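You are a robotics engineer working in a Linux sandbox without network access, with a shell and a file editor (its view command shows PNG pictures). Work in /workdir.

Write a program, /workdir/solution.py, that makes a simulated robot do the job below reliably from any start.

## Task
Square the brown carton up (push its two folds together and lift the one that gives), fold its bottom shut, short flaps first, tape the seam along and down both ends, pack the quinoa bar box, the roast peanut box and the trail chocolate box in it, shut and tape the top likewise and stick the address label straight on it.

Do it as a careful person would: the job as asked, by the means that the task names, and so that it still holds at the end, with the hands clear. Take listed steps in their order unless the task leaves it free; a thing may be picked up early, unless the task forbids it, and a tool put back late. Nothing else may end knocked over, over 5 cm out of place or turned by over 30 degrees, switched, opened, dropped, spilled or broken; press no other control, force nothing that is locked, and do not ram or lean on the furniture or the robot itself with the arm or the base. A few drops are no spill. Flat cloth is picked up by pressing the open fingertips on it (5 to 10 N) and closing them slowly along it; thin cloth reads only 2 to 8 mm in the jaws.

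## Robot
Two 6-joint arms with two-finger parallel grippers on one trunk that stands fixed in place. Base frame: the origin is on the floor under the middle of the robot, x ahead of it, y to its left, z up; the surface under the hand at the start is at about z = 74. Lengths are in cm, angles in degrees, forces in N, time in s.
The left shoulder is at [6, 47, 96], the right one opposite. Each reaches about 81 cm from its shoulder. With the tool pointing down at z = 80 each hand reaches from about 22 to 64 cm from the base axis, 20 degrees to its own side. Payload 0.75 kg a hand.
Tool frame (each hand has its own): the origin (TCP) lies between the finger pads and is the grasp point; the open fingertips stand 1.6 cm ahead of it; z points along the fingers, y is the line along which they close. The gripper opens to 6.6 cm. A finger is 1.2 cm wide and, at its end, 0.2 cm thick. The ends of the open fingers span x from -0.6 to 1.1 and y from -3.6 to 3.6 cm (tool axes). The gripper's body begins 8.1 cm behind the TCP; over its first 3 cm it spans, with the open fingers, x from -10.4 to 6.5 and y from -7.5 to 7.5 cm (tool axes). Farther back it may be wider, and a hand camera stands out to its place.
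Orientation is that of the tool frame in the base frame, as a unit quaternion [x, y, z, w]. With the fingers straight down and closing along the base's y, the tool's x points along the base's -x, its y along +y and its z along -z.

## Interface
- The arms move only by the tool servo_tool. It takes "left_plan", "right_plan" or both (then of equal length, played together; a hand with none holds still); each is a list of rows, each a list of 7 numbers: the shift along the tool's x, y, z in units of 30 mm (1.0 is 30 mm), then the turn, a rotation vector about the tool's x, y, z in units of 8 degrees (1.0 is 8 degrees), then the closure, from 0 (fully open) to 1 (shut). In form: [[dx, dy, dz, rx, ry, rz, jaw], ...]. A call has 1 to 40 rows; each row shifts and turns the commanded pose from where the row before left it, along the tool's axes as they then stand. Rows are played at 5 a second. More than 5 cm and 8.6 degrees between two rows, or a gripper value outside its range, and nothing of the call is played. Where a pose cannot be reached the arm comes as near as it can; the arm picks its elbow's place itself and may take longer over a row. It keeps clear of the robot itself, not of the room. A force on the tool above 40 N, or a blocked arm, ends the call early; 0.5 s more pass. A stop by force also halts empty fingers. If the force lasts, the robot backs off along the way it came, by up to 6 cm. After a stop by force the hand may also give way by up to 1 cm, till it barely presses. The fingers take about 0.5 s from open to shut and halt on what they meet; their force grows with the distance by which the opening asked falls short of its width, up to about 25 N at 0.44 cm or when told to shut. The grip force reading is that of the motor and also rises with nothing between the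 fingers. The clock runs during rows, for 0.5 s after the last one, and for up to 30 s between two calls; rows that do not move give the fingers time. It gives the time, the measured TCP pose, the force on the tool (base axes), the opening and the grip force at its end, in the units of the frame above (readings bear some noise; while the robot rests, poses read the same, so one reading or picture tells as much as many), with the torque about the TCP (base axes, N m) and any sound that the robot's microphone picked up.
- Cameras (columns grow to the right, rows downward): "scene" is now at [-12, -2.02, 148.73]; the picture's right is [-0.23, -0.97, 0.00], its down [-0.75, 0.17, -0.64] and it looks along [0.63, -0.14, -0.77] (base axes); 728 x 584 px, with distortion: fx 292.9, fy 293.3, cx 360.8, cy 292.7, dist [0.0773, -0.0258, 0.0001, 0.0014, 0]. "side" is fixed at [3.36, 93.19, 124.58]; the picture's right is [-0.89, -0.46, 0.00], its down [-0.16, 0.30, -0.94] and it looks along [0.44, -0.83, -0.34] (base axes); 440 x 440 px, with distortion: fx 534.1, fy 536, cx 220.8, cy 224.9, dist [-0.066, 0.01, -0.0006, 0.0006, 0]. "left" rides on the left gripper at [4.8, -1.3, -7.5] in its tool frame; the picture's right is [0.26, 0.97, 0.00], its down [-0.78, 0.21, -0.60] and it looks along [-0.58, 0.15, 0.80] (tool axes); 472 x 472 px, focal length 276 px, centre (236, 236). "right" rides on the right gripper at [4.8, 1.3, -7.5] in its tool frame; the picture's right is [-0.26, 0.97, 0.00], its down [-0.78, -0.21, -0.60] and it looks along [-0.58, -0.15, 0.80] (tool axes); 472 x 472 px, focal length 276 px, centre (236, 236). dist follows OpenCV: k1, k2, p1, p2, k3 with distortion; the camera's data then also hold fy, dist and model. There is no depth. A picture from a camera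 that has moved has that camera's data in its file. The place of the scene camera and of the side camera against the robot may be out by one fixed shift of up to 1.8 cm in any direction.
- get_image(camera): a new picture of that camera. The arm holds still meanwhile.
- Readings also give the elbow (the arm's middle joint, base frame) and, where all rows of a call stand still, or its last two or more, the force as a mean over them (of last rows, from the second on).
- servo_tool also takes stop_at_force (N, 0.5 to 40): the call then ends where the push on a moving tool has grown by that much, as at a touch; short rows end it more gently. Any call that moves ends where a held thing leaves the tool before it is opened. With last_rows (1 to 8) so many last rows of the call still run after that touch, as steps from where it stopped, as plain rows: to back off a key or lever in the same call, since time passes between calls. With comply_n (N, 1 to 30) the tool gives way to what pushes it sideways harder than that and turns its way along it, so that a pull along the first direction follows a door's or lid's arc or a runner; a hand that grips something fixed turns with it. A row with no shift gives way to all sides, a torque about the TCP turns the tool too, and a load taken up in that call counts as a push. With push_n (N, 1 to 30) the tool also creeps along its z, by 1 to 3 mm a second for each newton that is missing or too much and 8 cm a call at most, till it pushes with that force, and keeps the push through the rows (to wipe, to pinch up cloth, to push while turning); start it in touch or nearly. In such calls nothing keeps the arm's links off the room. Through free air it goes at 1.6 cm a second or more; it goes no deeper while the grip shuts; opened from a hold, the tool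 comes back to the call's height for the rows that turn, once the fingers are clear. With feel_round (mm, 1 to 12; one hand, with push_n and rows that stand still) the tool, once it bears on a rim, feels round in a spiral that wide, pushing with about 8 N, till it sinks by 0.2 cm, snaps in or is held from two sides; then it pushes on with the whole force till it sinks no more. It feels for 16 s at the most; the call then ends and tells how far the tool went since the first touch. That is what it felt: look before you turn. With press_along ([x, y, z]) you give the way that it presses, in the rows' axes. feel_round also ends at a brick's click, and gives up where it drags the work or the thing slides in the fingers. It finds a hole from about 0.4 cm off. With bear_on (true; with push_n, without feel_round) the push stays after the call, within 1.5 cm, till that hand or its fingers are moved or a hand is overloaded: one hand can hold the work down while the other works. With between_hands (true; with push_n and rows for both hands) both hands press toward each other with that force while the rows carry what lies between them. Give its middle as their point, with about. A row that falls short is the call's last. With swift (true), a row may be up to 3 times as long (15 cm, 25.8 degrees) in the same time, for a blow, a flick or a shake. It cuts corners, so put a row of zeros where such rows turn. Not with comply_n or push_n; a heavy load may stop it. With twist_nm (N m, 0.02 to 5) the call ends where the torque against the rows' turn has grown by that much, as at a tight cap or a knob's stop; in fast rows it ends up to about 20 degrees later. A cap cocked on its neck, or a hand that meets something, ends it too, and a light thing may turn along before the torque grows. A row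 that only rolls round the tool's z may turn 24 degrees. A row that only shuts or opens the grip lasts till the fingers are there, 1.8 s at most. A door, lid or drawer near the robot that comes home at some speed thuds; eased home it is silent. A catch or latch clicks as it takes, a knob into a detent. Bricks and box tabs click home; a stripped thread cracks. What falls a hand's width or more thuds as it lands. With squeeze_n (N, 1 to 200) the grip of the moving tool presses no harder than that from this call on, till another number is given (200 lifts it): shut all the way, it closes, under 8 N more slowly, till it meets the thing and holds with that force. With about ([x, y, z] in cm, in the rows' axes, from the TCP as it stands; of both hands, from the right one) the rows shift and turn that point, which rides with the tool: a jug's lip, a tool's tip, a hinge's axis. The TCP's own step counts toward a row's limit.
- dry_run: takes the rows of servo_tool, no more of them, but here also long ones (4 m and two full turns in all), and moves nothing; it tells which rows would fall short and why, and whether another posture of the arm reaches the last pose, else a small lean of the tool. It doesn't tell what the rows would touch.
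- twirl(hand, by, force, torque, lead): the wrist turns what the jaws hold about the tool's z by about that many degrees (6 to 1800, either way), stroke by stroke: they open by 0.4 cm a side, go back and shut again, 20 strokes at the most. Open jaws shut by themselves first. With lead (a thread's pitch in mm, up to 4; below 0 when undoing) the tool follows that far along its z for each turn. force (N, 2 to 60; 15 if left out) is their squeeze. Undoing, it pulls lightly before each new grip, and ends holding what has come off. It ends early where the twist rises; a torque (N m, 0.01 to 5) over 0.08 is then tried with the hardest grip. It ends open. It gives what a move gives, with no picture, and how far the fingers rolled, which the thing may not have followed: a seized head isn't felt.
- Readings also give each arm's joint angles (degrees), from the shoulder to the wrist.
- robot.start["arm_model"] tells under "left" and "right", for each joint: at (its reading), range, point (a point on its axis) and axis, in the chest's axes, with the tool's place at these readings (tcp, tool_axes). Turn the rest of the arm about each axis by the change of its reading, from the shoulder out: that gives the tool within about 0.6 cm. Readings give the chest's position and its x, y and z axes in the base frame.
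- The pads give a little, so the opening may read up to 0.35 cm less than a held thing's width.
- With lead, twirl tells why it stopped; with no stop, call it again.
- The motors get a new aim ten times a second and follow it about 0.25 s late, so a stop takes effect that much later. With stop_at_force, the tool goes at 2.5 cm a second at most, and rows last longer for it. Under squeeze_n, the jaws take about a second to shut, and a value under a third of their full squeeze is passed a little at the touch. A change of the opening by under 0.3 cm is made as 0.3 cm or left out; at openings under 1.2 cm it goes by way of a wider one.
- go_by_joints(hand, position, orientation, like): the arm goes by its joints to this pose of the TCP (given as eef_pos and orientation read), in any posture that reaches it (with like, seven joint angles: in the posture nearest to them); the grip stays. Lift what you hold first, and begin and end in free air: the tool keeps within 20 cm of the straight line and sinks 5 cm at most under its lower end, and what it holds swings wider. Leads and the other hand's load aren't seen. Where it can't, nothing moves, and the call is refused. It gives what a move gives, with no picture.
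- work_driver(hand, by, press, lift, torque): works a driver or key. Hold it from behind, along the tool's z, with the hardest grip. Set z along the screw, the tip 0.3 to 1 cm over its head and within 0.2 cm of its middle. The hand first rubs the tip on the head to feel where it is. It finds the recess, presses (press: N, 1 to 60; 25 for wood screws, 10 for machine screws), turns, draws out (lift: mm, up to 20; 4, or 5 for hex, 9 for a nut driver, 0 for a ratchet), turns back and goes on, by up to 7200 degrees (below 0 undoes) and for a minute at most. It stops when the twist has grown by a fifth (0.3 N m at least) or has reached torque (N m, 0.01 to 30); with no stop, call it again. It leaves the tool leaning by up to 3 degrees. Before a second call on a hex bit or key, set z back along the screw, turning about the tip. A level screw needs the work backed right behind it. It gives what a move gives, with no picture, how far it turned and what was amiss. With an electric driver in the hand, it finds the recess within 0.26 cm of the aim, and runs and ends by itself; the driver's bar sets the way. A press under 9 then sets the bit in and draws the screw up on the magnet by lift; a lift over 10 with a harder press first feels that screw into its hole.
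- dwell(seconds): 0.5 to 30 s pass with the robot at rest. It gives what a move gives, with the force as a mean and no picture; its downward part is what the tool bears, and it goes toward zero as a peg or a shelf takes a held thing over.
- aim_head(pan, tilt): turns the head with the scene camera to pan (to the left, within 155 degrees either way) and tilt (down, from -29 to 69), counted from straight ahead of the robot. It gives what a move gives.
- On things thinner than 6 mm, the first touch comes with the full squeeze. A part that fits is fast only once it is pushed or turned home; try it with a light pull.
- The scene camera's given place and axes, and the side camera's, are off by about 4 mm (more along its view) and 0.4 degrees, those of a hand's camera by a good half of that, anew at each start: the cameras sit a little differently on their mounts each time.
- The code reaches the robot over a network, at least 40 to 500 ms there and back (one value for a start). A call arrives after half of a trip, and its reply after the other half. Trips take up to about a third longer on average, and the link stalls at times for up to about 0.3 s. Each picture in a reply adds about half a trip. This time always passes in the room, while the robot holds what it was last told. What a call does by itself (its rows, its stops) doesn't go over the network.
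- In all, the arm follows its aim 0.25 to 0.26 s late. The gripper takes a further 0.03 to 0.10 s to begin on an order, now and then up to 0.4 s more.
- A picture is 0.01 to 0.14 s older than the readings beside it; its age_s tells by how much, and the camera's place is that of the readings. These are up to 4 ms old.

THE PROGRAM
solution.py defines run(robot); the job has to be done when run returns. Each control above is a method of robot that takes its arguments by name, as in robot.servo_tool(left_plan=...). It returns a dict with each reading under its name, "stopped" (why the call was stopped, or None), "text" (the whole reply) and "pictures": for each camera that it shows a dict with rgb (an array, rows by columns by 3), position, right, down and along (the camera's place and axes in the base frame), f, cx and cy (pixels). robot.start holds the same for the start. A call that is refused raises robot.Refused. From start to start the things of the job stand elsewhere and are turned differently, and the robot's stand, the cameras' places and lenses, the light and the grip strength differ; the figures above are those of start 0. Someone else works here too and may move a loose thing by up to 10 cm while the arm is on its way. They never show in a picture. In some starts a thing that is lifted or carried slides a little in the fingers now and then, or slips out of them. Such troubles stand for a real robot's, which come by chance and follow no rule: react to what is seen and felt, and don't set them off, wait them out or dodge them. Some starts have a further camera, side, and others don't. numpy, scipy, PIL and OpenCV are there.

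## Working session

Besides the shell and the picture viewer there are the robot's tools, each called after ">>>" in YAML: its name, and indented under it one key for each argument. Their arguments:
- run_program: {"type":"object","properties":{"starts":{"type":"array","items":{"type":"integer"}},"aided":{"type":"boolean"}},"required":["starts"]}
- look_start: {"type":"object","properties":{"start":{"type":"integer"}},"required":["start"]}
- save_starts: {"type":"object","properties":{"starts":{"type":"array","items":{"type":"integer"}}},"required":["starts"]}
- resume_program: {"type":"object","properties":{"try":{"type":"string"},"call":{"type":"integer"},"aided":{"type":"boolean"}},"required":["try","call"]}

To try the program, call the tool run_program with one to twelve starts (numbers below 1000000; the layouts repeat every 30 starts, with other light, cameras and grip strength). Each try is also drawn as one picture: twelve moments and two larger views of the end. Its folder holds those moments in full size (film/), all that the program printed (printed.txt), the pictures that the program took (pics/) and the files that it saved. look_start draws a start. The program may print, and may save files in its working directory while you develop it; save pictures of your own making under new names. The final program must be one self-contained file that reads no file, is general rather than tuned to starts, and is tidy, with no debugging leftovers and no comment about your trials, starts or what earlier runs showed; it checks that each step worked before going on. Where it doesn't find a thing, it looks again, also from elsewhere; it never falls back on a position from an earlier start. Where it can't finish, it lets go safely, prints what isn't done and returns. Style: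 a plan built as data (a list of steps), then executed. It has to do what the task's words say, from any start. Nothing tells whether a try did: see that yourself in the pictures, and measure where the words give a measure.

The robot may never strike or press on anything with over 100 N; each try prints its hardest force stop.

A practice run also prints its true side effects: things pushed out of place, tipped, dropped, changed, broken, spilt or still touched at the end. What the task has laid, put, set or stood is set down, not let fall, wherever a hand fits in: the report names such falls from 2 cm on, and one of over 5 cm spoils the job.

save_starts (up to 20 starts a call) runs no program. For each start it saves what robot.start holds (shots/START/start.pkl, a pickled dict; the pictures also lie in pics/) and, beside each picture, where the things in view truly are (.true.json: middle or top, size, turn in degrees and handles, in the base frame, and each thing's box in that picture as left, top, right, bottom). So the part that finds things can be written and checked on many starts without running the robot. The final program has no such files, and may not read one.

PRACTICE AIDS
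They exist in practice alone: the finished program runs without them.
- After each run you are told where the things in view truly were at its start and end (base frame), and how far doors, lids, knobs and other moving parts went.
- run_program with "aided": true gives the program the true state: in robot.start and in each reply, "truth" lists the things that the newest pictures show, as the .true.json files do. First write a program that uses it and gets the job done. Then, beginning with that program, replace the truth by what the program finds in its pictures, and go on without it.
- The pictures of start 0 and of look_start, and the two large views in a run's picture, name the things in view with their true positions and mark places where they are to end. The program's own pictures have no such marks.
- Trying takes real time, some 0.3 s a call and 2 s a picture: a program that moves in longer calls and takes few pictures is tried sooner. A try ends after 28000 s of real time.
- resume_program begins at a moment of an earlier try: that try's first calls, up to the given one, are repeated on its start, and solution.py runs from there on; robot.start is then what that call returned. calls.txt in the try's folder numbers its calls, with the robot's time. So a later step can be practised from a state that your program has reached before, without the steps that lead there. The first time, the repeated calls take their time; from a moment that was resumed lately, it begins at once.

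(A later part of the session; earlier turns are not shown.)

```bash
cd /workdir; sed -n 1,420p src/50_job.py
```

```text
# ---------------------------------------------------------------- the job

SURVEY = np.array([[0, -20, 152, 80, 38, -42], [18, -42, 152, -4, 26, 60], [58, -36, 162, -90, 30, 38],
                   [78, -4, 134, -62, 64, 96], [64, 0, 98, -20, 72, 70], [54, -16, 104, 4, 60, 72],
                   [50, -2, 106, 12, 56, 34], [50, 22, 60, -40, 74, -18]], float)
DOWN = frame(-Z, y=Y)
LYING = np.column_stack([-Y, Z, -X])
AJAR = 12       # least angle of the carton's walls at which a fingertip gets under the fold
SQUARED = 72    # least angle of its walls once it has been squared up
PITCH = 21      # by how much the hand leans back as it packs
LEEWAY = 2.0    # how far beside the lying carton the fingertips come down
END = LONG / 2 + CARD
TAPE_SPOTS = np.array([(-END, -2.9), (-END, -2), *[(along, 0.4) for along in range(-10, 11, 2)], (END, -1.8), (END, -2.8)])

# Where the carton stands for each kind of work: how far in from the table's edge, and its y, for a near and for a far table.
SPOTS = {"folding": ((12, 12), (-13, -8.5)), "taping": ((9.5, 9.5), (-14.5, -12)),
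         "rolling": ((11, 11), (-9, -8)), "packing": ((7.5, 6.5), (-1.5, 2.5))}

# A way to bear on the carton: its merit, the pose in the carton's axes and how far the fingers point down at each station.
Bearing = namedtuple("Bearing", "merit grip dips")


class Job:
    def __init__(self, robot):
        self.robot, self.body = robot, Body(robot)
        self.left, self.right = self.body.arms
        self.head = np.zeros(6)     # error of the scene camera
        self.corner = None          # near left corner of the table
        self.things = {}            # Blocks of what stands on the table, by name
        self.carton = None          # the carton as last seen
        self.hoped = []             # where it may have been taken since
        self.flaps = np.zeros(8)    # the angles at which its flaps should rest
        self.home = None            # where the tape gun belongs
        self.gun_hold = None        # the gun's axes in the hand
        self.fresh_tape = False     # whether tape has been laid and not yet checked
        self.put_back = {}          # for each hand that carries something, how to set it down again
        self.attempt = 0

    # ------------------------------------------------------------ looking

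    def look(self, arm=None):
        name = "scene" if arm is None else arm.side
        view = View(self.robot.get_image(camera=name)["pictures"][name], arm)
        return view.correct(self.head) if arm is None else view.correct(arm.mount, arm.zero)

    def seek(self, name, fit, near):
        """Find a thing with the scene camera; failing that, look again, and then with each hand toward where it may be."""
        found = fit(self.look()) or fit(self.look())
        for arm in self.body.arms:
            post, outward = MIRROR[arm.side] @ vec(24, -28, 112), 14 if arm is self.left else -14
            for aside in (0, 25, -25):
                if found is None:
                    self.body.go(arm, *self.route(arm, Pose(post, turn(Z, yaw_of(near - post) - outward + aside) @ DOWN, OPEN)))
                    found = fit(self.look(arm))
                    if found or aside < 0:
                        self.withdraw(arm)
        if found is None:
            raise Trouble(f"the {name} was not found")
        return found

    def on_table(self, view):
        return within(view, Block(self.corner + vec(21, -55, 2), 0, vec(42, 110, 4)))

    def find_box(self, name):
        """Look for one box; the others are noted where they show."""
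        def fit(view):
            region = self.on_table(view) & ~within(view, self.things["gun"])
            boxes = {other: fit_box(view, other, region) for other in BOXES if other == name or other in self.things}
            self.things.update({other: box for other, box in boxes.items() if box is not None})
            return boxes[name]

        return self.seek(name, fit, self.corner + vec(20, -22, 0))

    def find_gun(self):
        """Find the tape gun; also tells which side it has up."""
        def fit(view):
            region = within(view, Block(self.corner + vec(32, -70, 2), 0, vec(64, 96, 4)))
            fits = ((fit_gun(view, region, side), side) for side in (1, -1))
            return next((found for found in fits if found[0]), None)

        self.things["gun"], side = self.seek("tape gun", fit, self.corner + vec(30, -84, 0))
        return self.things["gun"], side

    def label_in(self, view):
        return fit_label(view, self.corner + vec(26, -30, FEEDER[2]))

    def find_label(self):
        label = self.seek("address label", self.label_in, self.corner + vec(26, -30, 0))
        self.things["label"], self.things["feeder"] = label, feeder_of(label)
        return label

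    def find_carton(self):
        guesses = [guess._replace(wall=wall, flaps=self.flaps) for guess in [self.carton] + self.hoped
                   for wall in ((2, 14, 24, 40, 60, 78, 90) if guess.lying and guess.wall < SQUARED else (guess.wall,))]

        def fit(view):
            fits = []
            for radius, spin, enough in ((12, 24, 0.42), (24, 72, 0.34)):
                fits.append(fit_carton(view, guesses, radius, range(-spin, spin + 1, 4), self.corner[0]))
                found, seen = max(fits, key=lambda fit: fit[1])
                if seen > (enough if view.arm is None else 0.48):
                    return found
            expected = min(np.linalg.norm(found.middle - guess.middle) for guess in guesses) < 3
            return found if expected and seen > 0.23 and view.arm is None else None

        self.carton, self.hoped, self.body.stirred = self.seek("carton", fit, guesses[-1].middle), [], False
        self.things["carton"] = self.carton._replace(flaps=self.flaps).block()
        return self.carton

    def find_flat(self, beyond=0.0):
        """Find the lying carton; gives a spot at or beyond its left fold, the direction to the other fold and the angle of its walls."""
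        carton = self.find_carton()
        along, half = carton.axes[:, 0], (LONG + WIDE * cos(carton.wall)) / 2
        return at_height(carton.middle - along * (half + beyond), TABLE), yaw_of(along), carton.wall

    def find_seam(self):
        """Find the upright carton, unless it has just been seen."""
        if not (self.find_carton() if self.body.stirred else self.carton).upper.any():
            raise Trouble("the carton is not upright")
        return self.carton.seam

    def glance(self, view, radius=2):
        """Follow a slight shift of the shut carton while the hands are over it; tells whether it is still there."""
        shut = self.carton._replace(flaps=np.where(self.carton.upper, 90, self.flaps))
        found, seen = fit_carton(view, [shut], radius, range(-2 * radius, 2 * radius + 1, 4), self.corner[0])
        if seen > 0.3:
            self.carton = found
        return seen > 0.3

    def take_stock(self):
        self.corner = find_corner(self.look())
        gun, _ = self.find_gun()
        self.home = gun._replace(yaw=gun.yaw + np.clip(16 - self.gun_skew(gun), 0, 23))
        self.carton = Carton(self.corner + vec(17, -62, 0), LYING, 2)
        self.find_carton()
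        self.find_label()
        for name in BOXES:
            self.find_box(name)

    # ------------------------------------------------------------ moving about

    def retreat(self):
        """After a trouble: ease off, come clear, set down what is still held and withdraw."""
        body = self.body
        body.relax()
        body.move({arm: [arm.pose] for arm in body.arms}, free=False)
        self.put_back = {arm: chore for arm, chore in self.put_back.items() if arm.opening > 1}
        for arm in body.arms:
            if arm not in self.put_back:
                arm.lever, gap = Z * TIP, max(arm.gap, 2.0)
                clear = [shifted(backed(arm.pose, back), Z * back / 6, gap) for back in (3, 6)]
                body.go(arm, Pose(gap=gap), Pose(), *[pose for pose in clear if reach(arm.side, [pose]) > 0], free=False)
                self.withdraw(arm)
        for chore in list(self.put_back.values()):
            chore()

    def withdraw(self, *arms):
        """Lift the hands and take them out of the scene camera's way."""
        arms = arms or self.body.arms
        rests = {arm: Pose(MIRROR[arm.side] @ vec(30, -44 if arm is self.left else -62, 104), DOWN, OPEN) for arm in arms}
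        arms = [arm for arm in arms if np.linalg.norm(arm.pose.p - rests[arm].p) > 3]
        if arms:
            self.body.move({arm: self.route(arm, rests[arm]) for arm in arms})

    def route(self, arm, pose, over=None):
        """Waypoints to a pose by way of a safe height."""
        over = self.ceiling() if over is None else over
        stops = [arm.pose, self.raised(arm, arm.pose, over), self.raised(arm, pose, over), pose]
        return [point for a, b in zip(stops, stops[1:]) for point in arm.leg(a, b)]

    def ceiling(self):
        return max([TABLE + 8] + [block.corners()[:, 2].max() for block in self.things.values()]) + 3

    @staticmethod
    def raised(arm, pose, over):
        """The pose lifted till the hand is above a height; drawn in or tipped down if that is out of reach."""
        inward = unit(at_height(MIRROR[arm.side] @ SHOULDER - pose.p, 0))
        pivot = unit(np.cross(Z, pose.axes[:, 2]) + 1e-6)
        for tilt, pull in sorted(np.ndindex(5, 13), key=lambda change: 4 * change[0] + change[1]):
            high = Pose(pose.p + inward * pull, turn(pivot, 10 * tilt) @ pose.axes, pose.gap)
            high = shifted(high, Z * max(0.0, over - hand_points(high)[:, 2].min()))
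            if reach(arm.side, [high]) > min(reach(arm.side, [pose]) - 1, 0):
                return high
        return pose

    def others(self, *names):
        return [block for name, block in self.things.items() if name not in names]

    def calibrate(self):
        self.robot.aim_head(pan=-12, tilt=47)
        self.withdraw()
        views = [self.look()]
        for k in range(len(SURVEY)):
            self.body.fly({arm: Pose(*forward(arm.side, SURVEY[(k + lead) % len(SURVEY)]), OPEN)
                           for arm, lead in ((self.left, 4), (self.right, 0))})
            views += [self.look(arm) for arm in self.body.arms]
        errors, agreeing, _ = solve_errors(views)
        if agreeing < 300:
            raise Trouble("the cameras do not agree")
        for arm, row in zip(self.body.arms, errors):
            arm.mount, arm.zero = row[:6], row[6:]
        self.head = errors[2, :6]
        self.withdraw()

    # ------------------------------------------------------------ the small boxes

    def grip_for(self, name, pitches=(0, 12, -12, 24, -24)):
        """The most upright pose in which the left hand can take a box across its width, or None."""
        box = self.things[name]
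        for pitch in pitches:
            for yaw in (wrap(box.yaw + 45, 180) - 45, wrap(box.yaw + 45, 180) + 135):
                grip = Pose(at_height(box.middle, box.middle[2] + box.size[2] / 2),
                            frame(heading(yaw, 90 - pitch), y=heading(yaw + 90)), OPEN)
                poses = [grip, backed(grip, 3), backed(grip, 6)]
                if reach("left", poses) > 3 and clearance(poses, self.others(name)) > 0.7:
                    return grip
        return None

    def slide_box(self, name, goal):
        """Draw a box over the table with two fingertips on its top."""
        box, options = self.things[name], []
        whole = at_height(goal - box.middle, 0)
        top = at_height(box.middle, TABLE + box.size[2]) - unit(whole) * 0.5
        ways, leans = np.outer((1, 0.6, 0.3), whole), (0, 15, -15, 30, -30, 42, -42)
        for arm, way, yaw, lean in product(self.body.arms, ways, (box.yaw + 90, box.yaw - 90), leans):
            pose = tip_pose(top, frame(heading(yaw, 90 - lean), y=heading(yaw + 90)), 4.0)
            poses = [pose, backed(pose, 4), backed(pose, 8), shifted(pose, way), shifted(pose, way + 4 * Z)]
            room = min(clearance(poses, self.others(name) + [TABLETOP]), 2) * 8 + min(reach(arm.side, poses) - 3, 0) * 20
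            options.append((room - abs(lean) / 10 - 2 * np.linalg.norm(whole - way), arm, way, pose))
        _, arm, way, pose = max(options, key=lambda option: option[0])
        self.body.go(arm, *self.route(arm, backed(pose, 8)), backed(pose, 2))
        self.body.go(arm, shifted(pose, -0.45 * Z), step=0.6)
        self.body.go(arm, shifted(pose, way * (1 + 0.6 / np.linalg.norm(way)) - 0.45 * Z), step=1.0, free=False)
        self.body.go(arm, shifted(arm.pose, Z), backed(arm.pose, 5), step=1.5, free=False)
        self.withdraw(arm)

    def take_box(self, name, *pitches):
        """Grip a box with the left hand and lift it a little."""
        arm = self.left
        for _ in range(6):
            self.find_box(name)
            grip = self.grip_for(name, *pitches)
            if grip is None:
                self.slide_box(name, self.open_spot(name, *pitches))
                continue
            self.body.go(arm, *self.route(arm, backed(grip, 6)))
            view, box = self.look(arm), self.things[name]
            self.things[name] = box = fit_box(view, name, within(view, box._replace(size=box.size + vec(4, 4, 0)))) or box
            grip = self.grip_for(name, *pitches) or grip
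            if np.linalg.norm((grip.p - box.middle)[:2]) < 1.5:
                self.body.go(arm, backed(grip, 6), backed(grip, 3.5), grip, step=1.0)
                self.body.go(arm, Pose(gap=0.0), squeeze_n=12)
                if abs(arm.opening - box.size[1]) < 0.6:
                    self.put_back[arm] = partial(self.set_down, grip)
                    self.body.go(arm, backed(grip, 4, 0.0), step=1.2, free=False)
                    return grip
                self.body.go(arm, Pose(gap=OPEN), Pose(), backed(grip, 6), free=False)
            self.withdraw(arm)
        raise Trouble(f"the {name} could not be picked up")

    def set_down(self, pose):
        """Stand the box in the left hand on the table."""
        arm = self.left
        self.body.go(arm, *self.route(arm, shifted(pose, 2 * Z, 0.0), self.ceiling() + 2))
        self.body.go(arm, pose._replace(gap=0.0), step=0.6)
        self.put_back.pop(arm, None)
        self.body.go(arm, Pose(gap=OPEN), free=False)
        self.body.go(arm, backed(pose, 5, OPEN))
        self.withdraw(arm)

    def open_spot(self, name, *pitches):
        """The nearest free place to which a box can be slid so that the left hand can take it."""
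        box = self.things[name]
        ways = [far * heading(135 + yaw) for far in (4, 6, 8, 11, 14, 18) for yaw in sorted(np.arange(-180, 180, 22.5), key=abs)]
        nearest, leftmost = min(self.corner[0] + 4, box.middle[0] - 0.1), max(self.corner[1] - 3.5, box.middle[1] + 0.1)

        def free(way):
            (x, y, _), swept = box.middle + way, np.linspace(box.corners(), box.corners() + way, 6)
            gaps = np.array([block.distance(swept).min(1) for block in self.others(name)])
            return x > nearest and y < leftmost and (gaps > np.minimum(gaps[:, :1] - 0.1, 0.3)).all()

        def handy(way):
            self.things[name] = box._replace(middle=box.middle + way)
            grip, self.things[name] = self.grip_for(name, *pitches), box
            return grip is not None

        for shortfalls, way in product(((0, 1.5), (0.7,)), filter(free, ways)):
            if all(handy(way - short * unit(way)) for short in shortfalls):
                return box.middle + way
        raise Trouble(f"the {name} is out of reach")

    def set_aside(self, name, ahead, inset):
        """Clear the work area: put a box by the table's left edge."""
        grip, arm, box = self.take_box(name), self.left, self.things[name]
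        spin = turn(Z, wrap(-90 - yaw_of(np.cross(grip.axes[:, 1], Z))))
        middle = at_height(self.corner + vec(ahead, -inset, 0), box.middle[2])
        self.set_down(Pose(middle + spin @ (grip.p - box.middle), spin @ grip.axes))
        if np.linalg.norm(self.find_box(name).middle - middle) > 5:
            raise Trouble(f"the {name} is still in the way")

    def pack(self, name, across, floor, facing, lean):
        """Set a box down in the carton, so far right of the seam and above the table.  The hand leans so that its body fits in."""
        body, arm = self.body, self.left
        rim, yaw = self.find_seam()
        if self.attempt and self.is_packed(name):
            return
        place, tilt = at_height(rim + heading(yaw + 90) * across, TABLE + floor), turn(heading(yaw), lean)
        over = Pose(rim + heading(yaw + 90) + 4 * Z, frame(heading(yaw + facing, 90 - PITCH), y=heading(yaw + facing + 90)), 0.0)
        if reach("left", [over, Pose(place + 10 * Z, tilt @ over.axes)]) < 2:
            raise Trouble("the carton stands too far from the left hand")
        self.take_box(name, (PITCH,))
        _, width, height = self.things[name].size
        down = Pose(place + tilt @ Z * height + Z * abs(sin(lean)) * width / 2, tilt @ over.axes, 0.0)
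        body.go(arm, *self.route(arm, over, self.ceiling() + 1))
        body.go(arm, shifted(down, 5 * Z), step=1.2)
        body.go(arm, shifted(down, 0.2 * Z), step=0.6, free=False)
        del self.things[name], self.put_back[arm]
        body.go(arm, Pose(gap=width + 0.6), Pose(), free=False)
        body.go(arm, backed(down, 1.5, arm.gap), shifted(down, 5 * Z, arm.gap), over._replace(gap=arm.gap), step=1.2, free=False)
        if not self.is_packed(name):
            raise Trouble(f"the {name} is not in the carton")

    def is_packed(self, name):
        """Look into the carton from above with the left hand."""
        arm, (rim, yaw) = self.left, self.carton.seam
        over = Pose(rim + 5 * Z + 1.3 * heading(yaw + 90), frame(heading(yaw + 90, 78), y=heading(yaw + 180)), arm.gap)
        if np.linalg.norm(arm.pose.p - over.p) > 5:
            self.body.go(arm, *self.route(arm, over))
        view = self.look(arm)
        self.withdraw(arm)
        contents = Block(at_height(rim, TABLE + 4), yaw, vec(LONG, WIDE, 8))
        packed = cover(view, np.cumsum(tinted(view.rgb, BOXES[name][1]), 1), contents.corners()) > 8
        if packed:
            self.things.pop(name, None)
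        return packed

    # ------------------------------------------------------------ squaring the carton

    def short_of_label(self, fold, yaw=-90):
        """By how much the lying carton's far flaps will pass the label's overhanging edge as they rise."""
        return ((self.things["label"].corners() - fold) @ heading(yaw + 90)).min() - DEEP / 2 - FLAP

    def short_of_gun(self, fold, yaw=-90):
        """By how much the right hand will clear the tape gun's handle as it comes down beside the flat carton."""
        gun = self.things["gun"]
        handle = Block(gun.middle + gun.axes @ HANDLE.mean(0), gun.yaw, np.ptp(HANDLE, axis=0))
        return clearance([fold_lift(fold + heading(yaw) * LEEWAY * share, yaw, 2) for share in (-1, 0, 1)], [handle])

    def flat_spot(self):
        """Where the flat carton's left fold is to lie."""
        spots = [vec(self.corner[0] + 8, min(self.corner[1] - 32, y), TABLE) for y in np.arange(-2, 3, 0.5)]
        spot = max(spots, key=lambda spot: min(self.short_of_gun(spot, -85), 2))
        return spot + X * np.clip(self.short_of_label(spot) - 3, -1.2, 0)

    def draw_flat(self):
        """Slide the flat carton to where both hands reach its folds."""
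        body, goal = self.body, self.flat_spot()

        def press(arm, fold, yaw, up=0.0, push=np.zeros(3)):
            axes, gap = (frame(heading(-82, 45), x=-Z), 0.0) if arm is self.left else (frame(-Z, y=-heading(yaw)), OPEN)
            return tip_pose(fold + heading(yaw) * spots[arm] + Z * (1.2 + up), axes, gap, push)

        for room in (1.2, 1.0, 0.8, 0.5, 0.0):
            fold, yaw, angle = self.find_flat()
            spare = min(fold[0] - self.corner[0] - 4.5, self.short_of_label(fold, yaw) - 0.7, self.short_of_gun(fold, yaw))
            if angle > AJAR or spare > room - self.attempt / 2 and np.linalg.norm(fold - goal) < 2.5 and abs(yaw + 90) < 6:
                return
            spots = {self.left: 2, self.right: 29}
            if reach("left", [press(self.left, fold, yaw, up) for up in (0, 5)]) < 2 or clearance([press(self.left, fold, yaw)], self.others("carton")) < 1:
                spots = {self.right: 19}
            beside = min(fold[1] + max((DEEP / 2 + FLAP) * cos(yaw), -3) - 0.5, goal[1])       # so that the far corner passes the label feeder
            stages = [(fold + (vec(goal[0], beside, TABLE) - fold) * t, yaw - (yaw + 90) * t) for t in (0.3, 0.7, 1)] + [(goal, -90)] * 2
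            self.hoped = [Carton(goal - Y * (LONG + WIDE) / 2, LYING, 2)]
            body.move({arm: self.route(arm, press(arm, fold, yaw, 2)) for arm in spots})
            body.move({arm: [press(arm, fold, yaw), press(arm, fold, yaw, 0, -6 * Z)] for arm in spots}, step=0.6)
            body.insist({arm: [press(arm, *stage, 0, -6 * Z) for stage in stages] for arm in spots}, normal=Z, step=1.5, swing=3)
            body.relax()
            body.move({arm: [press(arm, goal, -90), press(arm, goal, -90, 5)] for arm in spots}, step=1.5, free=False)
            self.withdraw()
        raise Trouble("the flat carton could not be moved into place")

    def meet_folds(self, stop, lift, along):
        """Bring the hands down beside the two folds; the right one slides the carton up to the left one."""
        beside = {self.left: shifted(stop, -0.1 * along), self.right: shifted(lift, 2 * LEEWAY * along)}
        self.body.move({arm: self.route(arm, shifted(pose, 2 * Z)) for arm, pose in beside.items()})
        self.body.move({arm: [beside[arm], beside[arm]._replace(push=pose.push * Z), pose._replace(push=pose.push * Z), pose]
                        for arm, pose in zip(beside, (stop, lift))}, step=0.55)

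    def open_flat(self):
        """Push the folds together and lift the right one.  Sliding on the table sets each fingertip's edge on its crease."""
        body, left, right = self.body, self.left, self.right
        fold, yaw, angle = self.find_flat(LEEWAY)
        along, lift = heading(yaw), partial(fold_lift, fold, yaw)
        if angle > AJAR:
            return

        def stop(force):
            return tip_pose(fold - 0.1 * along + 0.2 * Z, frame(heading(yaw, 45), y=-Z), 0.0, force * along - 4 * Z)

        def play(*stages):
            body.move({left: [stop(force) for _, force in stages], right: [lift(*stage) for stage in stages]}, step=0.7, free=False)

        self.meet_folds(stop(8), lift(max(angle, 2), 9, 3), along)
        play((10, 9), (16, 16), (24, 20))
        play((32, 12), (40, 8), (58, 6))
        body.wait(6)
        play((45, 4), (30, 0))
        body.move({left: [shifted(stop(0), Z - 3 * along)], right: [shifted(lift(25, 0), 3 * along)]}, step=1.0, free=False)
        self.withdraw()

    def square_up(self):
        """Raise the right fold well past square and hold it there, so that the tube stays square."""
        body, left, right = self.body, self.left, self.right
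        fold, yaw, start = self.find_flat(LEEWAY)
        along = heading(yaw)
        if start < AJAR:
            raise Trouble("the carton has not opened")

        def stop(force):
```

```bash
cd /workdir; cat runs/118_start600/notes.txt | cut -c1-700 | sed -n 1,30p; echo ...; cat runs/118_start600/notes.txt | cut -c1-900 | sed -n 78,100p; sed -n 330,375p runs/118_start600/calls.txt | cut -c1-200; ls runs/118_start600 | tail -50
```

```text
#0 -- 0 line up the cameras with the arms
#27 cal (3115, 3596)
#28 -- 1 find the things
#31 carton [ 43.4 -38.4  74.5] yaw -99 wall 1 q 0.60 [] T [43.7, -30.6, 74.2] -99.0 0
#35 -- 2 move the roast peanut box out of the way
#47 -- 3 move the quinoa bar box out of the way
#59 -- 4 move the trail chocolate box out of the way
#78 -- 5 square the carton up
#79 carton [ 43.4 -38.4  74.5] yaw -99 wall 1 q 0.61 [] T [43.7, -30.6, 74.2] -99.0 0
#89 carton [ 38.9 -26.2  74.5] yaw -118 wall 1 q 0.55 [] T [41.5, -19.3, 74.2] -117.0 0
#99 carton [ 36.5 -25.9  74.5] yaw -90 wall 1 q 0.61 [] T [35.8, -18.0, 74.2] -89.0 0
#100 carton [ 36.5 -25.9  74.5] yaw -90 wall 1 q 0.62 [] T [35.8, -18.0, 74.2] -89.0 0
#104   hold L lag[0.1 0.1 0.1] F[2. 4. 8.] R lag[ 0.  -0.  -0.3] F[ 3. -5.  2.] T [35.7, -16.3, 74.2] -90.0 0 lw=58
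#109 carton [ 36.2 -23.3  77.4] yaw -90 wall 24 q 0.57 [] T [35.6, -16.3, 74.2] -89.0 0
#112   hold L lag[-0.3 -0.  -0.2] F[-1.  7.  2.] R lag[-0.2  0.4 -0.1] F[-4. -6. 20.] T [35.7, -14.4, 74.2] -89.0 0 lw=85
#115   hold L lag[ 0.2 -0.3  0.2] F[ 2. -1. -2.] R lag[-0.3  0.3 -0.6] F[-5. -9. 17.] T [36.1, -14.3, 74.2] -90.0 0 lw=135
#119 carton [ 36.3 -14.4  81.8] yaw -90 wall 92 q 0.61 [] T [35.8, -14.7, 74.2] -90.0 0
#119 -- 6 stand it bottom up
#120 carton [ 36.3 -14.4  81.8] yaw -90 wall 92 q 0.62 [] T [35.8, -14.7, 74.2] -90.0 0
#129 carton [35.3 -0.5 86.5] yaw 175 wall 89 q 0.45 [ 4.  0. -2.  3.] T [35.3, 7.3, 86.6] 174.0 90
#129 -- 7 splay the bottom's long flaps
#133   hold L lag[ 0.3  0.4 -0. ] F[ 3. -5.  1.] R lag[ 0.2 -0.3  0.2] F[3. 6. 0.] T [34.9, 6.9, 86.8] 174.0 88 bb=-23 fb=-20 rw=91 lw=91
#139 carton [35.6 -1.4 86.5] yaw 175 wall 89 q 0.49 [ -5. -10.  -3.   2.] T [35.6, 6.4, 86.6] 175.0 90 fb=-8
#139 -- 8 fold the bottom's right short flap
#147 carton [ 39.8 -11.6  86.5] yaw 91 wall 90 q 0.61 [ -8. -10.  11.  -5.] T [46.8, -11.8, 86.6] 91.0 90 lw=88
#158   hold L lag[-0.  -0.3  0.3] F[-2.  2.  1.] R lag[ 0.1 -0.1 -0. ] F[0. 2. 6.] T [46.9, -10.8, 86.6] 92.0 90 lb=88 fb=-8 bb=-11 lw=88 rw=88
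#162 carton [ 39.9 -11.1  86.5] yaw 91 wall 89 q 0.64 [ -8. -11.  10.  53.] T [46.9, -11.0, 86.6] 92.0 90 lw=88 lb=52
#162 -- 9 fold the bottom's left short flap
#173   hold L lag[-0.1 -0.  -0. ] F[ 2. -2.  4.] R lag[0.  0.2 0.2] F[ 2. -0.  2.] T [46.8, -11.0, 86.6] 93.0 90 lb=63 rb=87 lw=88 fb=-8 bb=-11 rw=88
#177 carton [ 39.8 -11.2  86.5] yaw 92 wall 88 q 0.70 [ -8. -12.  54.  54.] T [46.7, -11.0, 86.6] 93.0 90 lw=87 lb=52
...
#299 carton [39.8 -8.9 85.3] yaw -99 wall 89 q 0.61 [] T [40.2, -1.1, 85.4] -98.0 91
#310 carton [35.3 -0.9 79.3] yaw -6 wall 88 q 0.48 [ 4.  3.  4. -4.] T [35.1, 7.0, 79.2] -5.0 90
#310 -- 15 spread the top flaps
#314   hold L lag[ 0.1  0.1 -0.1] F[1. 0. 6.] R lag[ 0.1 -0.1 -0.1] F[-1.  0.  5.] T [35.0, 7.0, 79.2] -5.0 90 bt=-71 ft=-56 bb=90 lw=89 fb=90 lb=92 rw=89
#320 carton [35.3 -0.9 79.3] yaw -6 wall 88 q 0.60 [-31. -36.   4.  -4.] T [35.2, 7.0, 79.2] -5.0 90 ft=-32
#320 -- 16 pack the quinoa bar box
#333 -- 17 pack the roast peanut box
#334 carton [35.3 -1.  79.3] yaw -6 wall 88 q 0.58 [-30. -36.   4.  -4.] T [35.1, 7.0, 79.2] -5.0 90 ft=-32
#345 TROUBLE the move was stopped: stopped in row 6 (left hand): the force on the tool passed its limit at 43 N (the readings are from after the stop); the commanded pose is now the measured one [('take_box', 'self.slide_box(name, self.open_spot(name, *pitches))'), ('slide_box', 'self.body.go(arm, *self.route(arm, backed(pose, 8)), backed('), ('go', 'self.move({arm: path}, **options)')] L lag[0. 0. 0.] F[-0.  0. -2.] R lag[0. 0. 0.] F[-0. -0.  0.]
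#353 carton [35.9  1.5 79.3] yaw -2 wall 88 q 0.58 [-25. -36.   6.  -4.] T [35.2, 9.4, 79.2] -2.0 90 ft=-26
#361 carton [35.4 -0.4 79.3] yaw -5 wall 88 q 0.59 [-25. -38.   4.  -4.] T [35.2, 7.5, 79.2] -5.0 90 ft=-26
#371 TROUBLE the move was stopped: stopped in row 6 (left hand): the force on the tool passed its limit at 40 N (the readings are from after the stop); the commanded pose is now the measured one [('take_box', 'self.slide_box(name, self.open_spot(name, *pitches))'), ('slide_box', 'self.body.go(arm, *self.route(arm, backed(pose, 8)), backed('), ('go', 'self.move({arm: path}, **options)')] L lag[0. 0. 0.] F[ 0. -0.  3.] R lag[0. 0. 0.] F[ 0. -0.  1.]
#378 carton [37.   0.  79.3] yaw -1 wall 88 q 0.59 [-31. -36.   4.  -3.] T [36.1, 8.0, 79.2] 0.0 90 ft=-32
#386 carton [35.1 -0.6 79.3] yaw -6 wall 89 q 0.59 [-32. -37.   4.  -4.] T [34.9, 7.3, 79.2] -6.0 90 ft=-32
#396 TROUBLE the move was stopped: stopped in row 6 (left hand): the force on the tool passed its limit at 46 N (the readings are from after the stop); the commanded pose is now the measured one [('take_box', 'self.slide_box(name, self.open_spot(name, *pitches))'), ('slide_box', 'self.body.go(arm, *self.route(arm, backed(pose, 8)), backed('), ('go', 'self.move({arm: path}, **options)')] L lag[0. 0. 0.] F[2. 1. 4.] R lag[0. 0. 0.] F[ 1. -2.  1.]
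#404 carton [35.9 -0.2 79.3] yaw -7 wall 89 q 0.61 [-37. -37.   4.  -4.] T [35.8, 7.6, 79.2] -7.0 90 ft=-38
#413 TROUBLE the move was stopped: stopped in row 28 (left hand): the force on the tool passed its limit at 48 N (the readings are from after the stop); the commanded pose is now the measured one [('take_box', 'self.slide_box(name, self.open_spot(name, *pitches))'), ('slide_box', 'self.body.go(arm, *self.route(arm, backed(pose, 8)), backed('), ('go', 'self.move({arm: path}, **options)')] L lag[0. 0. 0.] F[ 2. -3.  1.] R lag[0. 0. 0.] F[ 2. -2.  1.]
330 930.7 s servo_tool
331 933.5 s servo_tool
332 933.6 s get_image
333 938.8 s servo_tool
334 938.9 s get_image
335 941.3 s get_image
336 949.6 s servo_tool
337 949.6 s get_image
338 956.8 s servo_tool
339 956.9 s get_image
340 959.1 s get_image
341 964.5 s servo_tool
342 964.5 s get_image
343 970.1 s servo_tool
344 978.9 s servo_tool
345 980.9 s servo_tool
346 981.0 s get_image
347 981.8 s servo_tool
348 983.9 s servo_tool
349 992.7 s servo_tool
350 993.9 s servo_tool
351 995.8 s servo_tool
352 997.7 s servo_tool
353 997.8 s get_image
354 1005.6 s servo_tool
355 1007.1 s servo_tool
356 1011.6 s servo_tool
357 1013.8 s servo_tool
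358 1015.4 s servo_tool
359 1016.4 s servo_tool
360 1021.5 s servo_tool
361 1021.6 s get_image
362 1028.9 s servo_tool
363 1029.0 s get_image
364 1034.2 s servo_tool
365 1034.3 s get_image
366 1036.6 s get_image
367 1042.2 s servo_tool
368 1042.3 s get_image
369 1047.8 s servo_tool
370 1056.6 s servo_tool
371 1058.8 s servo_tool
372 1058.8 s get_image
373 1059.7 s servo_tool
374 1061.4 s servo_tool
375 1069.2 s servo_tool
232s.png
234r.png
242s.png
250s.png
259s.png
284s.png
285s.png
287r.png
289s.png
299s.png
310s.png
320s.png
321s.png
323l.png
332l.png
334s.png
335s.png
337l.png
339s.png
340s.png
342l.png
346strouble.png
353s.png
361s.png
363l.png
365s.png
366s.png
368l.png
372strouble.png
378s.png
386s.png
388l.png
390s.png
391s.png
393l.png
397strouble.png
404s.png
406l.png
408s.png
409s.png
411l.png
414strouble.png
calls.txt
film
film.png
log.pkl
notes.txt
pics
printed.txt
solution.py
```

```bash
cd /workdir; cat tmp/lib.py; cat src/dev_pre.py src/dev_post.py; cat tmp/tile.py
```

```text
import pickle,glob,sys,os,numpy as np,cv2
np.set_printoptions(precision=1,suppress=True,linewidth=200)
exec(''.join(open(f).read() for f in sorted(glob.glob('/workdir/src/[0-8]*.py'))))
def load(run): return pickle.load(open(f'/workdir/runs/{run}/log.pkl','rb'))
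def view(run,v):
    w=View.__new__(View); w.rgb=cv2.imread(f'/workdir/runs/{run}/'+v['name'])[:,:,::-1].copy(); w.arm=None
    w.matrix,w.dist,w.origin,w.axes=v['matrix'],v['dist'],v['origin'],v['axes']; w.meta=v; return w
def named(run,name): return view(run,next(v for v in load(run)['views'] if v['name'].startswith(name)))
import json
STARTS=sorted(int(s) for s in os.listdir('/workdir/shots'))
def shot(s,cam='scene'):
    r=pickle.load(open(f'/workdir/shots/{s}/start.pkl','rb')); T={t['name']:t for f in glob.glob(f'/workdir/shots/{s}/pics/*.true.json') for t in json.load(open(f))['things']}
    return View(r['pictures'][cam]),T
def blk(t): return Block(vec(*t['centre']),t['yaw'],vec(*t['size']))
def sheet(ims,cols,out='/workdir/tmp/t.png'):
    ims=list(ims); ims+=[0*ims[0]]*(-len(ims)%cols); cv2.imwrite(out,np.vstack([np.hstack(ims[k:k+cols]) for k in range(0,len(ims),cols)])[:,:,::-1])
def crop(w,p,hw,hh,s,pts=(),text=''):
    c=w.project(p).round(); M=np.array([[s,0,-(c[0]-hw)*s],[0,s,-(c[1]-hh)*s]],float); im=cv2.warpAffine(w.rgb,M,(int(2*hw*s),int(2*hh*s)),flags=cv2.INTER_CUBIC)
    for q in (w.project(pts) if len(pts) else ()): cv2.circle(im,tuple((M@np.r_[q,1]).round().astype(int).tolist()),1,(0,255,255),-1)
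    cv2.putText(im,str(text),(2,12),0,0.45,(0,0,0),3); cv2.putText(im,str(text),(2,12),0,0.45,(255,255,0),1); return im
def unplain(d):
    f = lambda v: globals()[v[0]](*map(f, v[1:])) if isinstance(v, tuple) and v and isinstance(v[0], str) and v[0][0].isupper() else {k: f(x) for k, x in v.items()} if isinstance(v, dict) else [f(x) for x in v] if isinstance(v, list) else v
    return {k: f(v) for k, v in d.items()}
def job_at(run,snap):
    job=Job.__new__(Job); job.__dict__.update(unplain(load(run)['snaps'][snap]['job'])); return job
def pic(run,n,arm=None):
    d=json.load(open(f'/workdir/runs/{run}/pics/{n}.json')); d['rgb']=cv2.imread(f'/workdir/runs/{run}/pics/{n}.png')[:,:,::-1].copy(); return View(d,arm)
def names(run):
    return sorted((os.path.basename(f)[:-4] for f in glob.glob(f'/workdir/runs/{run}/pics/*.png')),key=lambda n:int(n.split('_')[0]))
def recal(run):
    ns=[n for n in names(run) if not n.startswith('000')][:17]; views=[pic(run,ns[0])]
    for k,n in enumerate(ns[1:]):
        side=n.split('_')[1]; views.append(pic(run,n,namedtuple('A','side q')(side,SURVEY[(k//2+4*(side=='left'))%8])))
    return solve_errors(views)

# ---------------------------------------------------------------- DEV
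import sys, pickle, base64, traceback, zlib
np.set_printoptions(precision=1, suppress=True, linewidth=170)
class Proxy:
    def __init__(s, r, n=0):
        s.r, s.n, s.start, s.Refused, s.T, s.log, s.views, s.snaps, s.fresh, s.step = r, n, r.start, r.Refused, {}, [], [], {}, {}, ''
        s.note(r.start)
    def note(s, r):
        s.fresh = {t['name'].replace('brown carton ', ''): t for t in r.get('truth', [])}; s.T.update(s.fresh)
    def __getattr__(s, k):
        def f(**kw):
            s.n += 1; r = getattr(s.r, k)(**kw); s.note(r)
            if k != 'get_image':
                s.log.append(dict(n=s.n, k=k, aim={a.side: a.aim for a in s.arms}, goal={a.side: tuple(a.goal) for a in s.arms}, r={a: b for a, b in r.items() if a not in ('pictures', 'truth')}))
                x = [l for l in r.get('text', '').split('\n') if l and not l.startswith(('left', 'right', 'chest', 'head', 'time', 'stop', 'truth'))]
                x = [l for l in x if not l.startswith('heard')]
                if x: print('   #%d' % s.n, ' '.join(x)[:200])
            return r
        return f
    def save(s): pickle.dump(dict(log=s.log, views=s.views, snaps=s.snaps), open('log.pkl', 'wb'))

_look = Job.look
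def look(s, arm=None, tag=''):
    v = _look(s, arm); r = s.robot; name = '%03d%s%s.png' % (r.n, 's' if arm is None else arm.side[0], tag)
    cv2.imwrite(name, v.rgb[:, :, ::-1])
    r.views.append(dict(name=name, step=r.step, origin=v.origin, axes=v.axes, matrix=v.matrix, dist=v.dist, truth=r.fresh, side=arm and arm.side, lever=s.right.lever,
                        q={a.side: a.q + a.zero for a in s.body.arms}, gap={a.side: a.opening for a in s.body.arms}, world=plain(s.__dict__)))
    return v
Job.look = look
def plain(d):
    f = lambda v: (type(v).__name__, *map(f, v)) if hasattr(v, '_fields') else {k: f(x) for k, x in v.items()} if isinstance(v, dict) else [f(x) for x in v] if isinstance(v, list) else v.copy() if isinstance(v, np.ndarray) else v
    return {k: f(v) for k, v in d.items() if k not in ('robot', 'body', 'left', 'right', 'put_back')}
def unplain(d):
    f = lambda v: globals()[v[0]](*map(f, v[1:])) if isinstance(v, tuple) and v and isinstance(v[0], str) and v[0][0].isupper() else {k: f(x) for k, x in v.items()} if isinstance(v, dict) else [f(x) for x in v] if isinstance(v, list) else v
    return {k: f(v) for k, v in d.items()}
def snap(s, name):
    r = s.robot; r.snaps[name] = dict(n=r.n, job=plain(s.__dict__), arms=[plain(a.__dict__) for a in s.body.arms], T=dict(r.T), reading=r.log[-1]['r'] if r.log else SNAP and SNAP['reading'])
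NOTES = open('notes.txt', 'w')
def say(*a): print('#%d' % JOB.robot.n, *a, file=NOTES, flush=True)
def arms(s): return ' '.join('%s lag%s F%s' % (a.side[0].upper(), a.lag, a.force.round()) for a in s.body.arms)
def truth(s):
    F = s.robot.fresh; c = F.get('brown carton')
    return '' if not c else ' '.join(map(str, ['T', c['centre'], c['yaw'], c['tilt'], *['%s%s=%.0f' % (k[0], k.split()[1][0], v['now']) for k, v in F.items() if 'now' in v and abs(v['now']) > 2.5 and k != 'back wall']]))
def hook(cls, name, after=None, before=None):
    old = globals()[name] if cls is None else getattr(cls, name)
    def new(*a, **k):
        if before: before(*a, **k)
        r = old(*a, **k)
        if after: after(r, *a)
        return r
    new.__name__ = name
    globals().__setitem__(name, new) if cls is None else setattr(cls, name, new)
def roller(job):
    rim, yaw = job.carton.seam; a = job.right; P = a.pose; o = 'roller %s' % ((P.p + P.axes @ a.lever - rim - Z * CARD) @ turn(Z, yaw)); g = job.robot.fresh.get('red tape gun')
    if g:
        m = vec(*g['centre']); d = m - g['handles'][0]; w = unit(np.cross(d, -P.axes[:, 1])); u = turn(w, -10.55) @ unit(d)
        o += ' true %s' % ((m + 14.15 * u - 5.05 * np.cross(w, u) - rim - Z * CARD) @ turn(Z, yaw))
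    return o
HEARD = [0]
def rolled(_, run, *spots):
    if PICS > 1: JOB.look(None, 'roll')
    S = [e['r'].get('heard') for e in JOB.robot.log]; say('  ', tuple(round(float(x), 1) for x in spots[-1]), run.trim or '', roller(JOB), run.arm.force.round(), run.arm.opening, ' '.join(x for x in S[HEARD[0]:] if x)); HEARD[0] = len(S)
PICS = 0
hook(None, 'fit_carton', lambda r, *a: say('carton', r[0].middle, 'yaw %.0f wall %.0f q %.2f' % (r[0].block().yaw, r[0].wall, r[1]), r[0].flaps[r[0].upper].round(), truth(JOB)))
hook(None, 'fit_held_gun', lambda r, v, m, A: say('   gauge', (r[0] + r[1] @ ROLLER - m - A @ ROLLER) @ A, 'q %.0f' % r[2]))
hook(None, 'taped', lambda r, *a: say('taped', r.astype(int)))
hook(None, 'solve_errors', lambda r, *a: say('cal', r[1:]))
hook(TapeRun, 'go', rolled); hook(TapeRun, 'steer', rolled)
hook(Body, 'wait', None, lambda *a: (PICS and JOB.look(None, 'hold'), say('  hold', arms(JOB), truth(JOB))))
_init = Trouble.__init__
def tinit(s, m): _init(s, m); say('TROUBLE', m, [(f.name, f.line[:60]) for f in traceback.extract_stack()[-5:-2]], arms(JOB)); print('#%d' % JOB.robot.n, JOB.robot.step, 'TROUBLE', m[:150]); 'FAKE' in globals() or JOB.look(None, 'trouble')
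Trouble.__init__ = tinit
def steps(job, first=0, last=99):
    for k, (what, actions) in list(enumerate(plan()))[first:last + 1]:
        snap(job, str(k)); job.robot.step = '%d %s' % (k, actions[-1][0].__name__); say('--', k, what)
        t = carry_out(job, actions)
        if t is not None: print('GAVE UP', what, t); return False
    return True
def run(robot):
    global JOB
    if SNAP: robot.start = {**SNAP['reading'], **robot.start}
    r = Proxy(robot, SNAP['n'] if SNAP else 0); JOB = job = Job(r); r.arms = job.body.arms
    if SNAP:
        job.__dict__.update(unplain(SNAP['job'])); r.T = {**SNAP['T'], **r.T}
        for a, d in zip(job.body.arms, SNAP['arms']): a.__dict__.update(unplain(d))
    try:
        dev(job)
    except Exception:
        tb = traceback.extract_tb(sys.exc_info()[2]); print('>> #%d' % r.n, repr(sys.exc_info()[1]), [(f.name, f.lineno) for f in tb[3:]], tb[-1].line[:150])
    snap(job, 'end'); r.save(); print('end at call', r.n, r.step)
import cv2,sys,numpy as np,os
# usage: tile.py out cols scale file[:rot][@x0,y0,x1,y1] ...
out,cols,sc=sys.argv[1],int(sys.argv[2]),float(sys.argv[3]); ims=[]
for a in sys.argv[4:]:
    crop=None; rot=0
    if '@' in a: a,c=a.split('@'); crop=[int(x) for x in c.split(',')]
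    if ':' in a: a,r=a.split(':'); rot=int(r)
    im=cv2.imread(a)
    if im is None: print('missing',a); continue
    if crop: im=im[crop[1]:crop[3],crop[0]:crop[2]]
    im=np.ascontiguousarray(np.rot90(im,rot//90))
    im=cv2.resize(im,None,fx=sc,fy=sc,interpolation=cv2.INTER_CUBIC if sc>1 else cv2.INTER_AREA)
    cv2.putText(im,os.path.basename(a)[:-4],(3,14),0,0.5,(0,0,0),3); cv2.putText(im,os.path.basename(a)[:-4],(3,14),0,0.5,(0,255,255),1)
    ims.append(im)
H=max(i.shape[0] for i in ims); W=max(i.shape[1] for i in ims)
rows=(len(ims)+cols-1)//cols; g=np.zeros((H*rows,W*cols,3),np.uint8)
for k,im in enumerate(ims): g[k//cols*H:k//cols*H+im.shape[0],k%cols*W:k%cols*W+im.shape[1]]=im
cv2.imwrite(out,g); print(g.shape)
```

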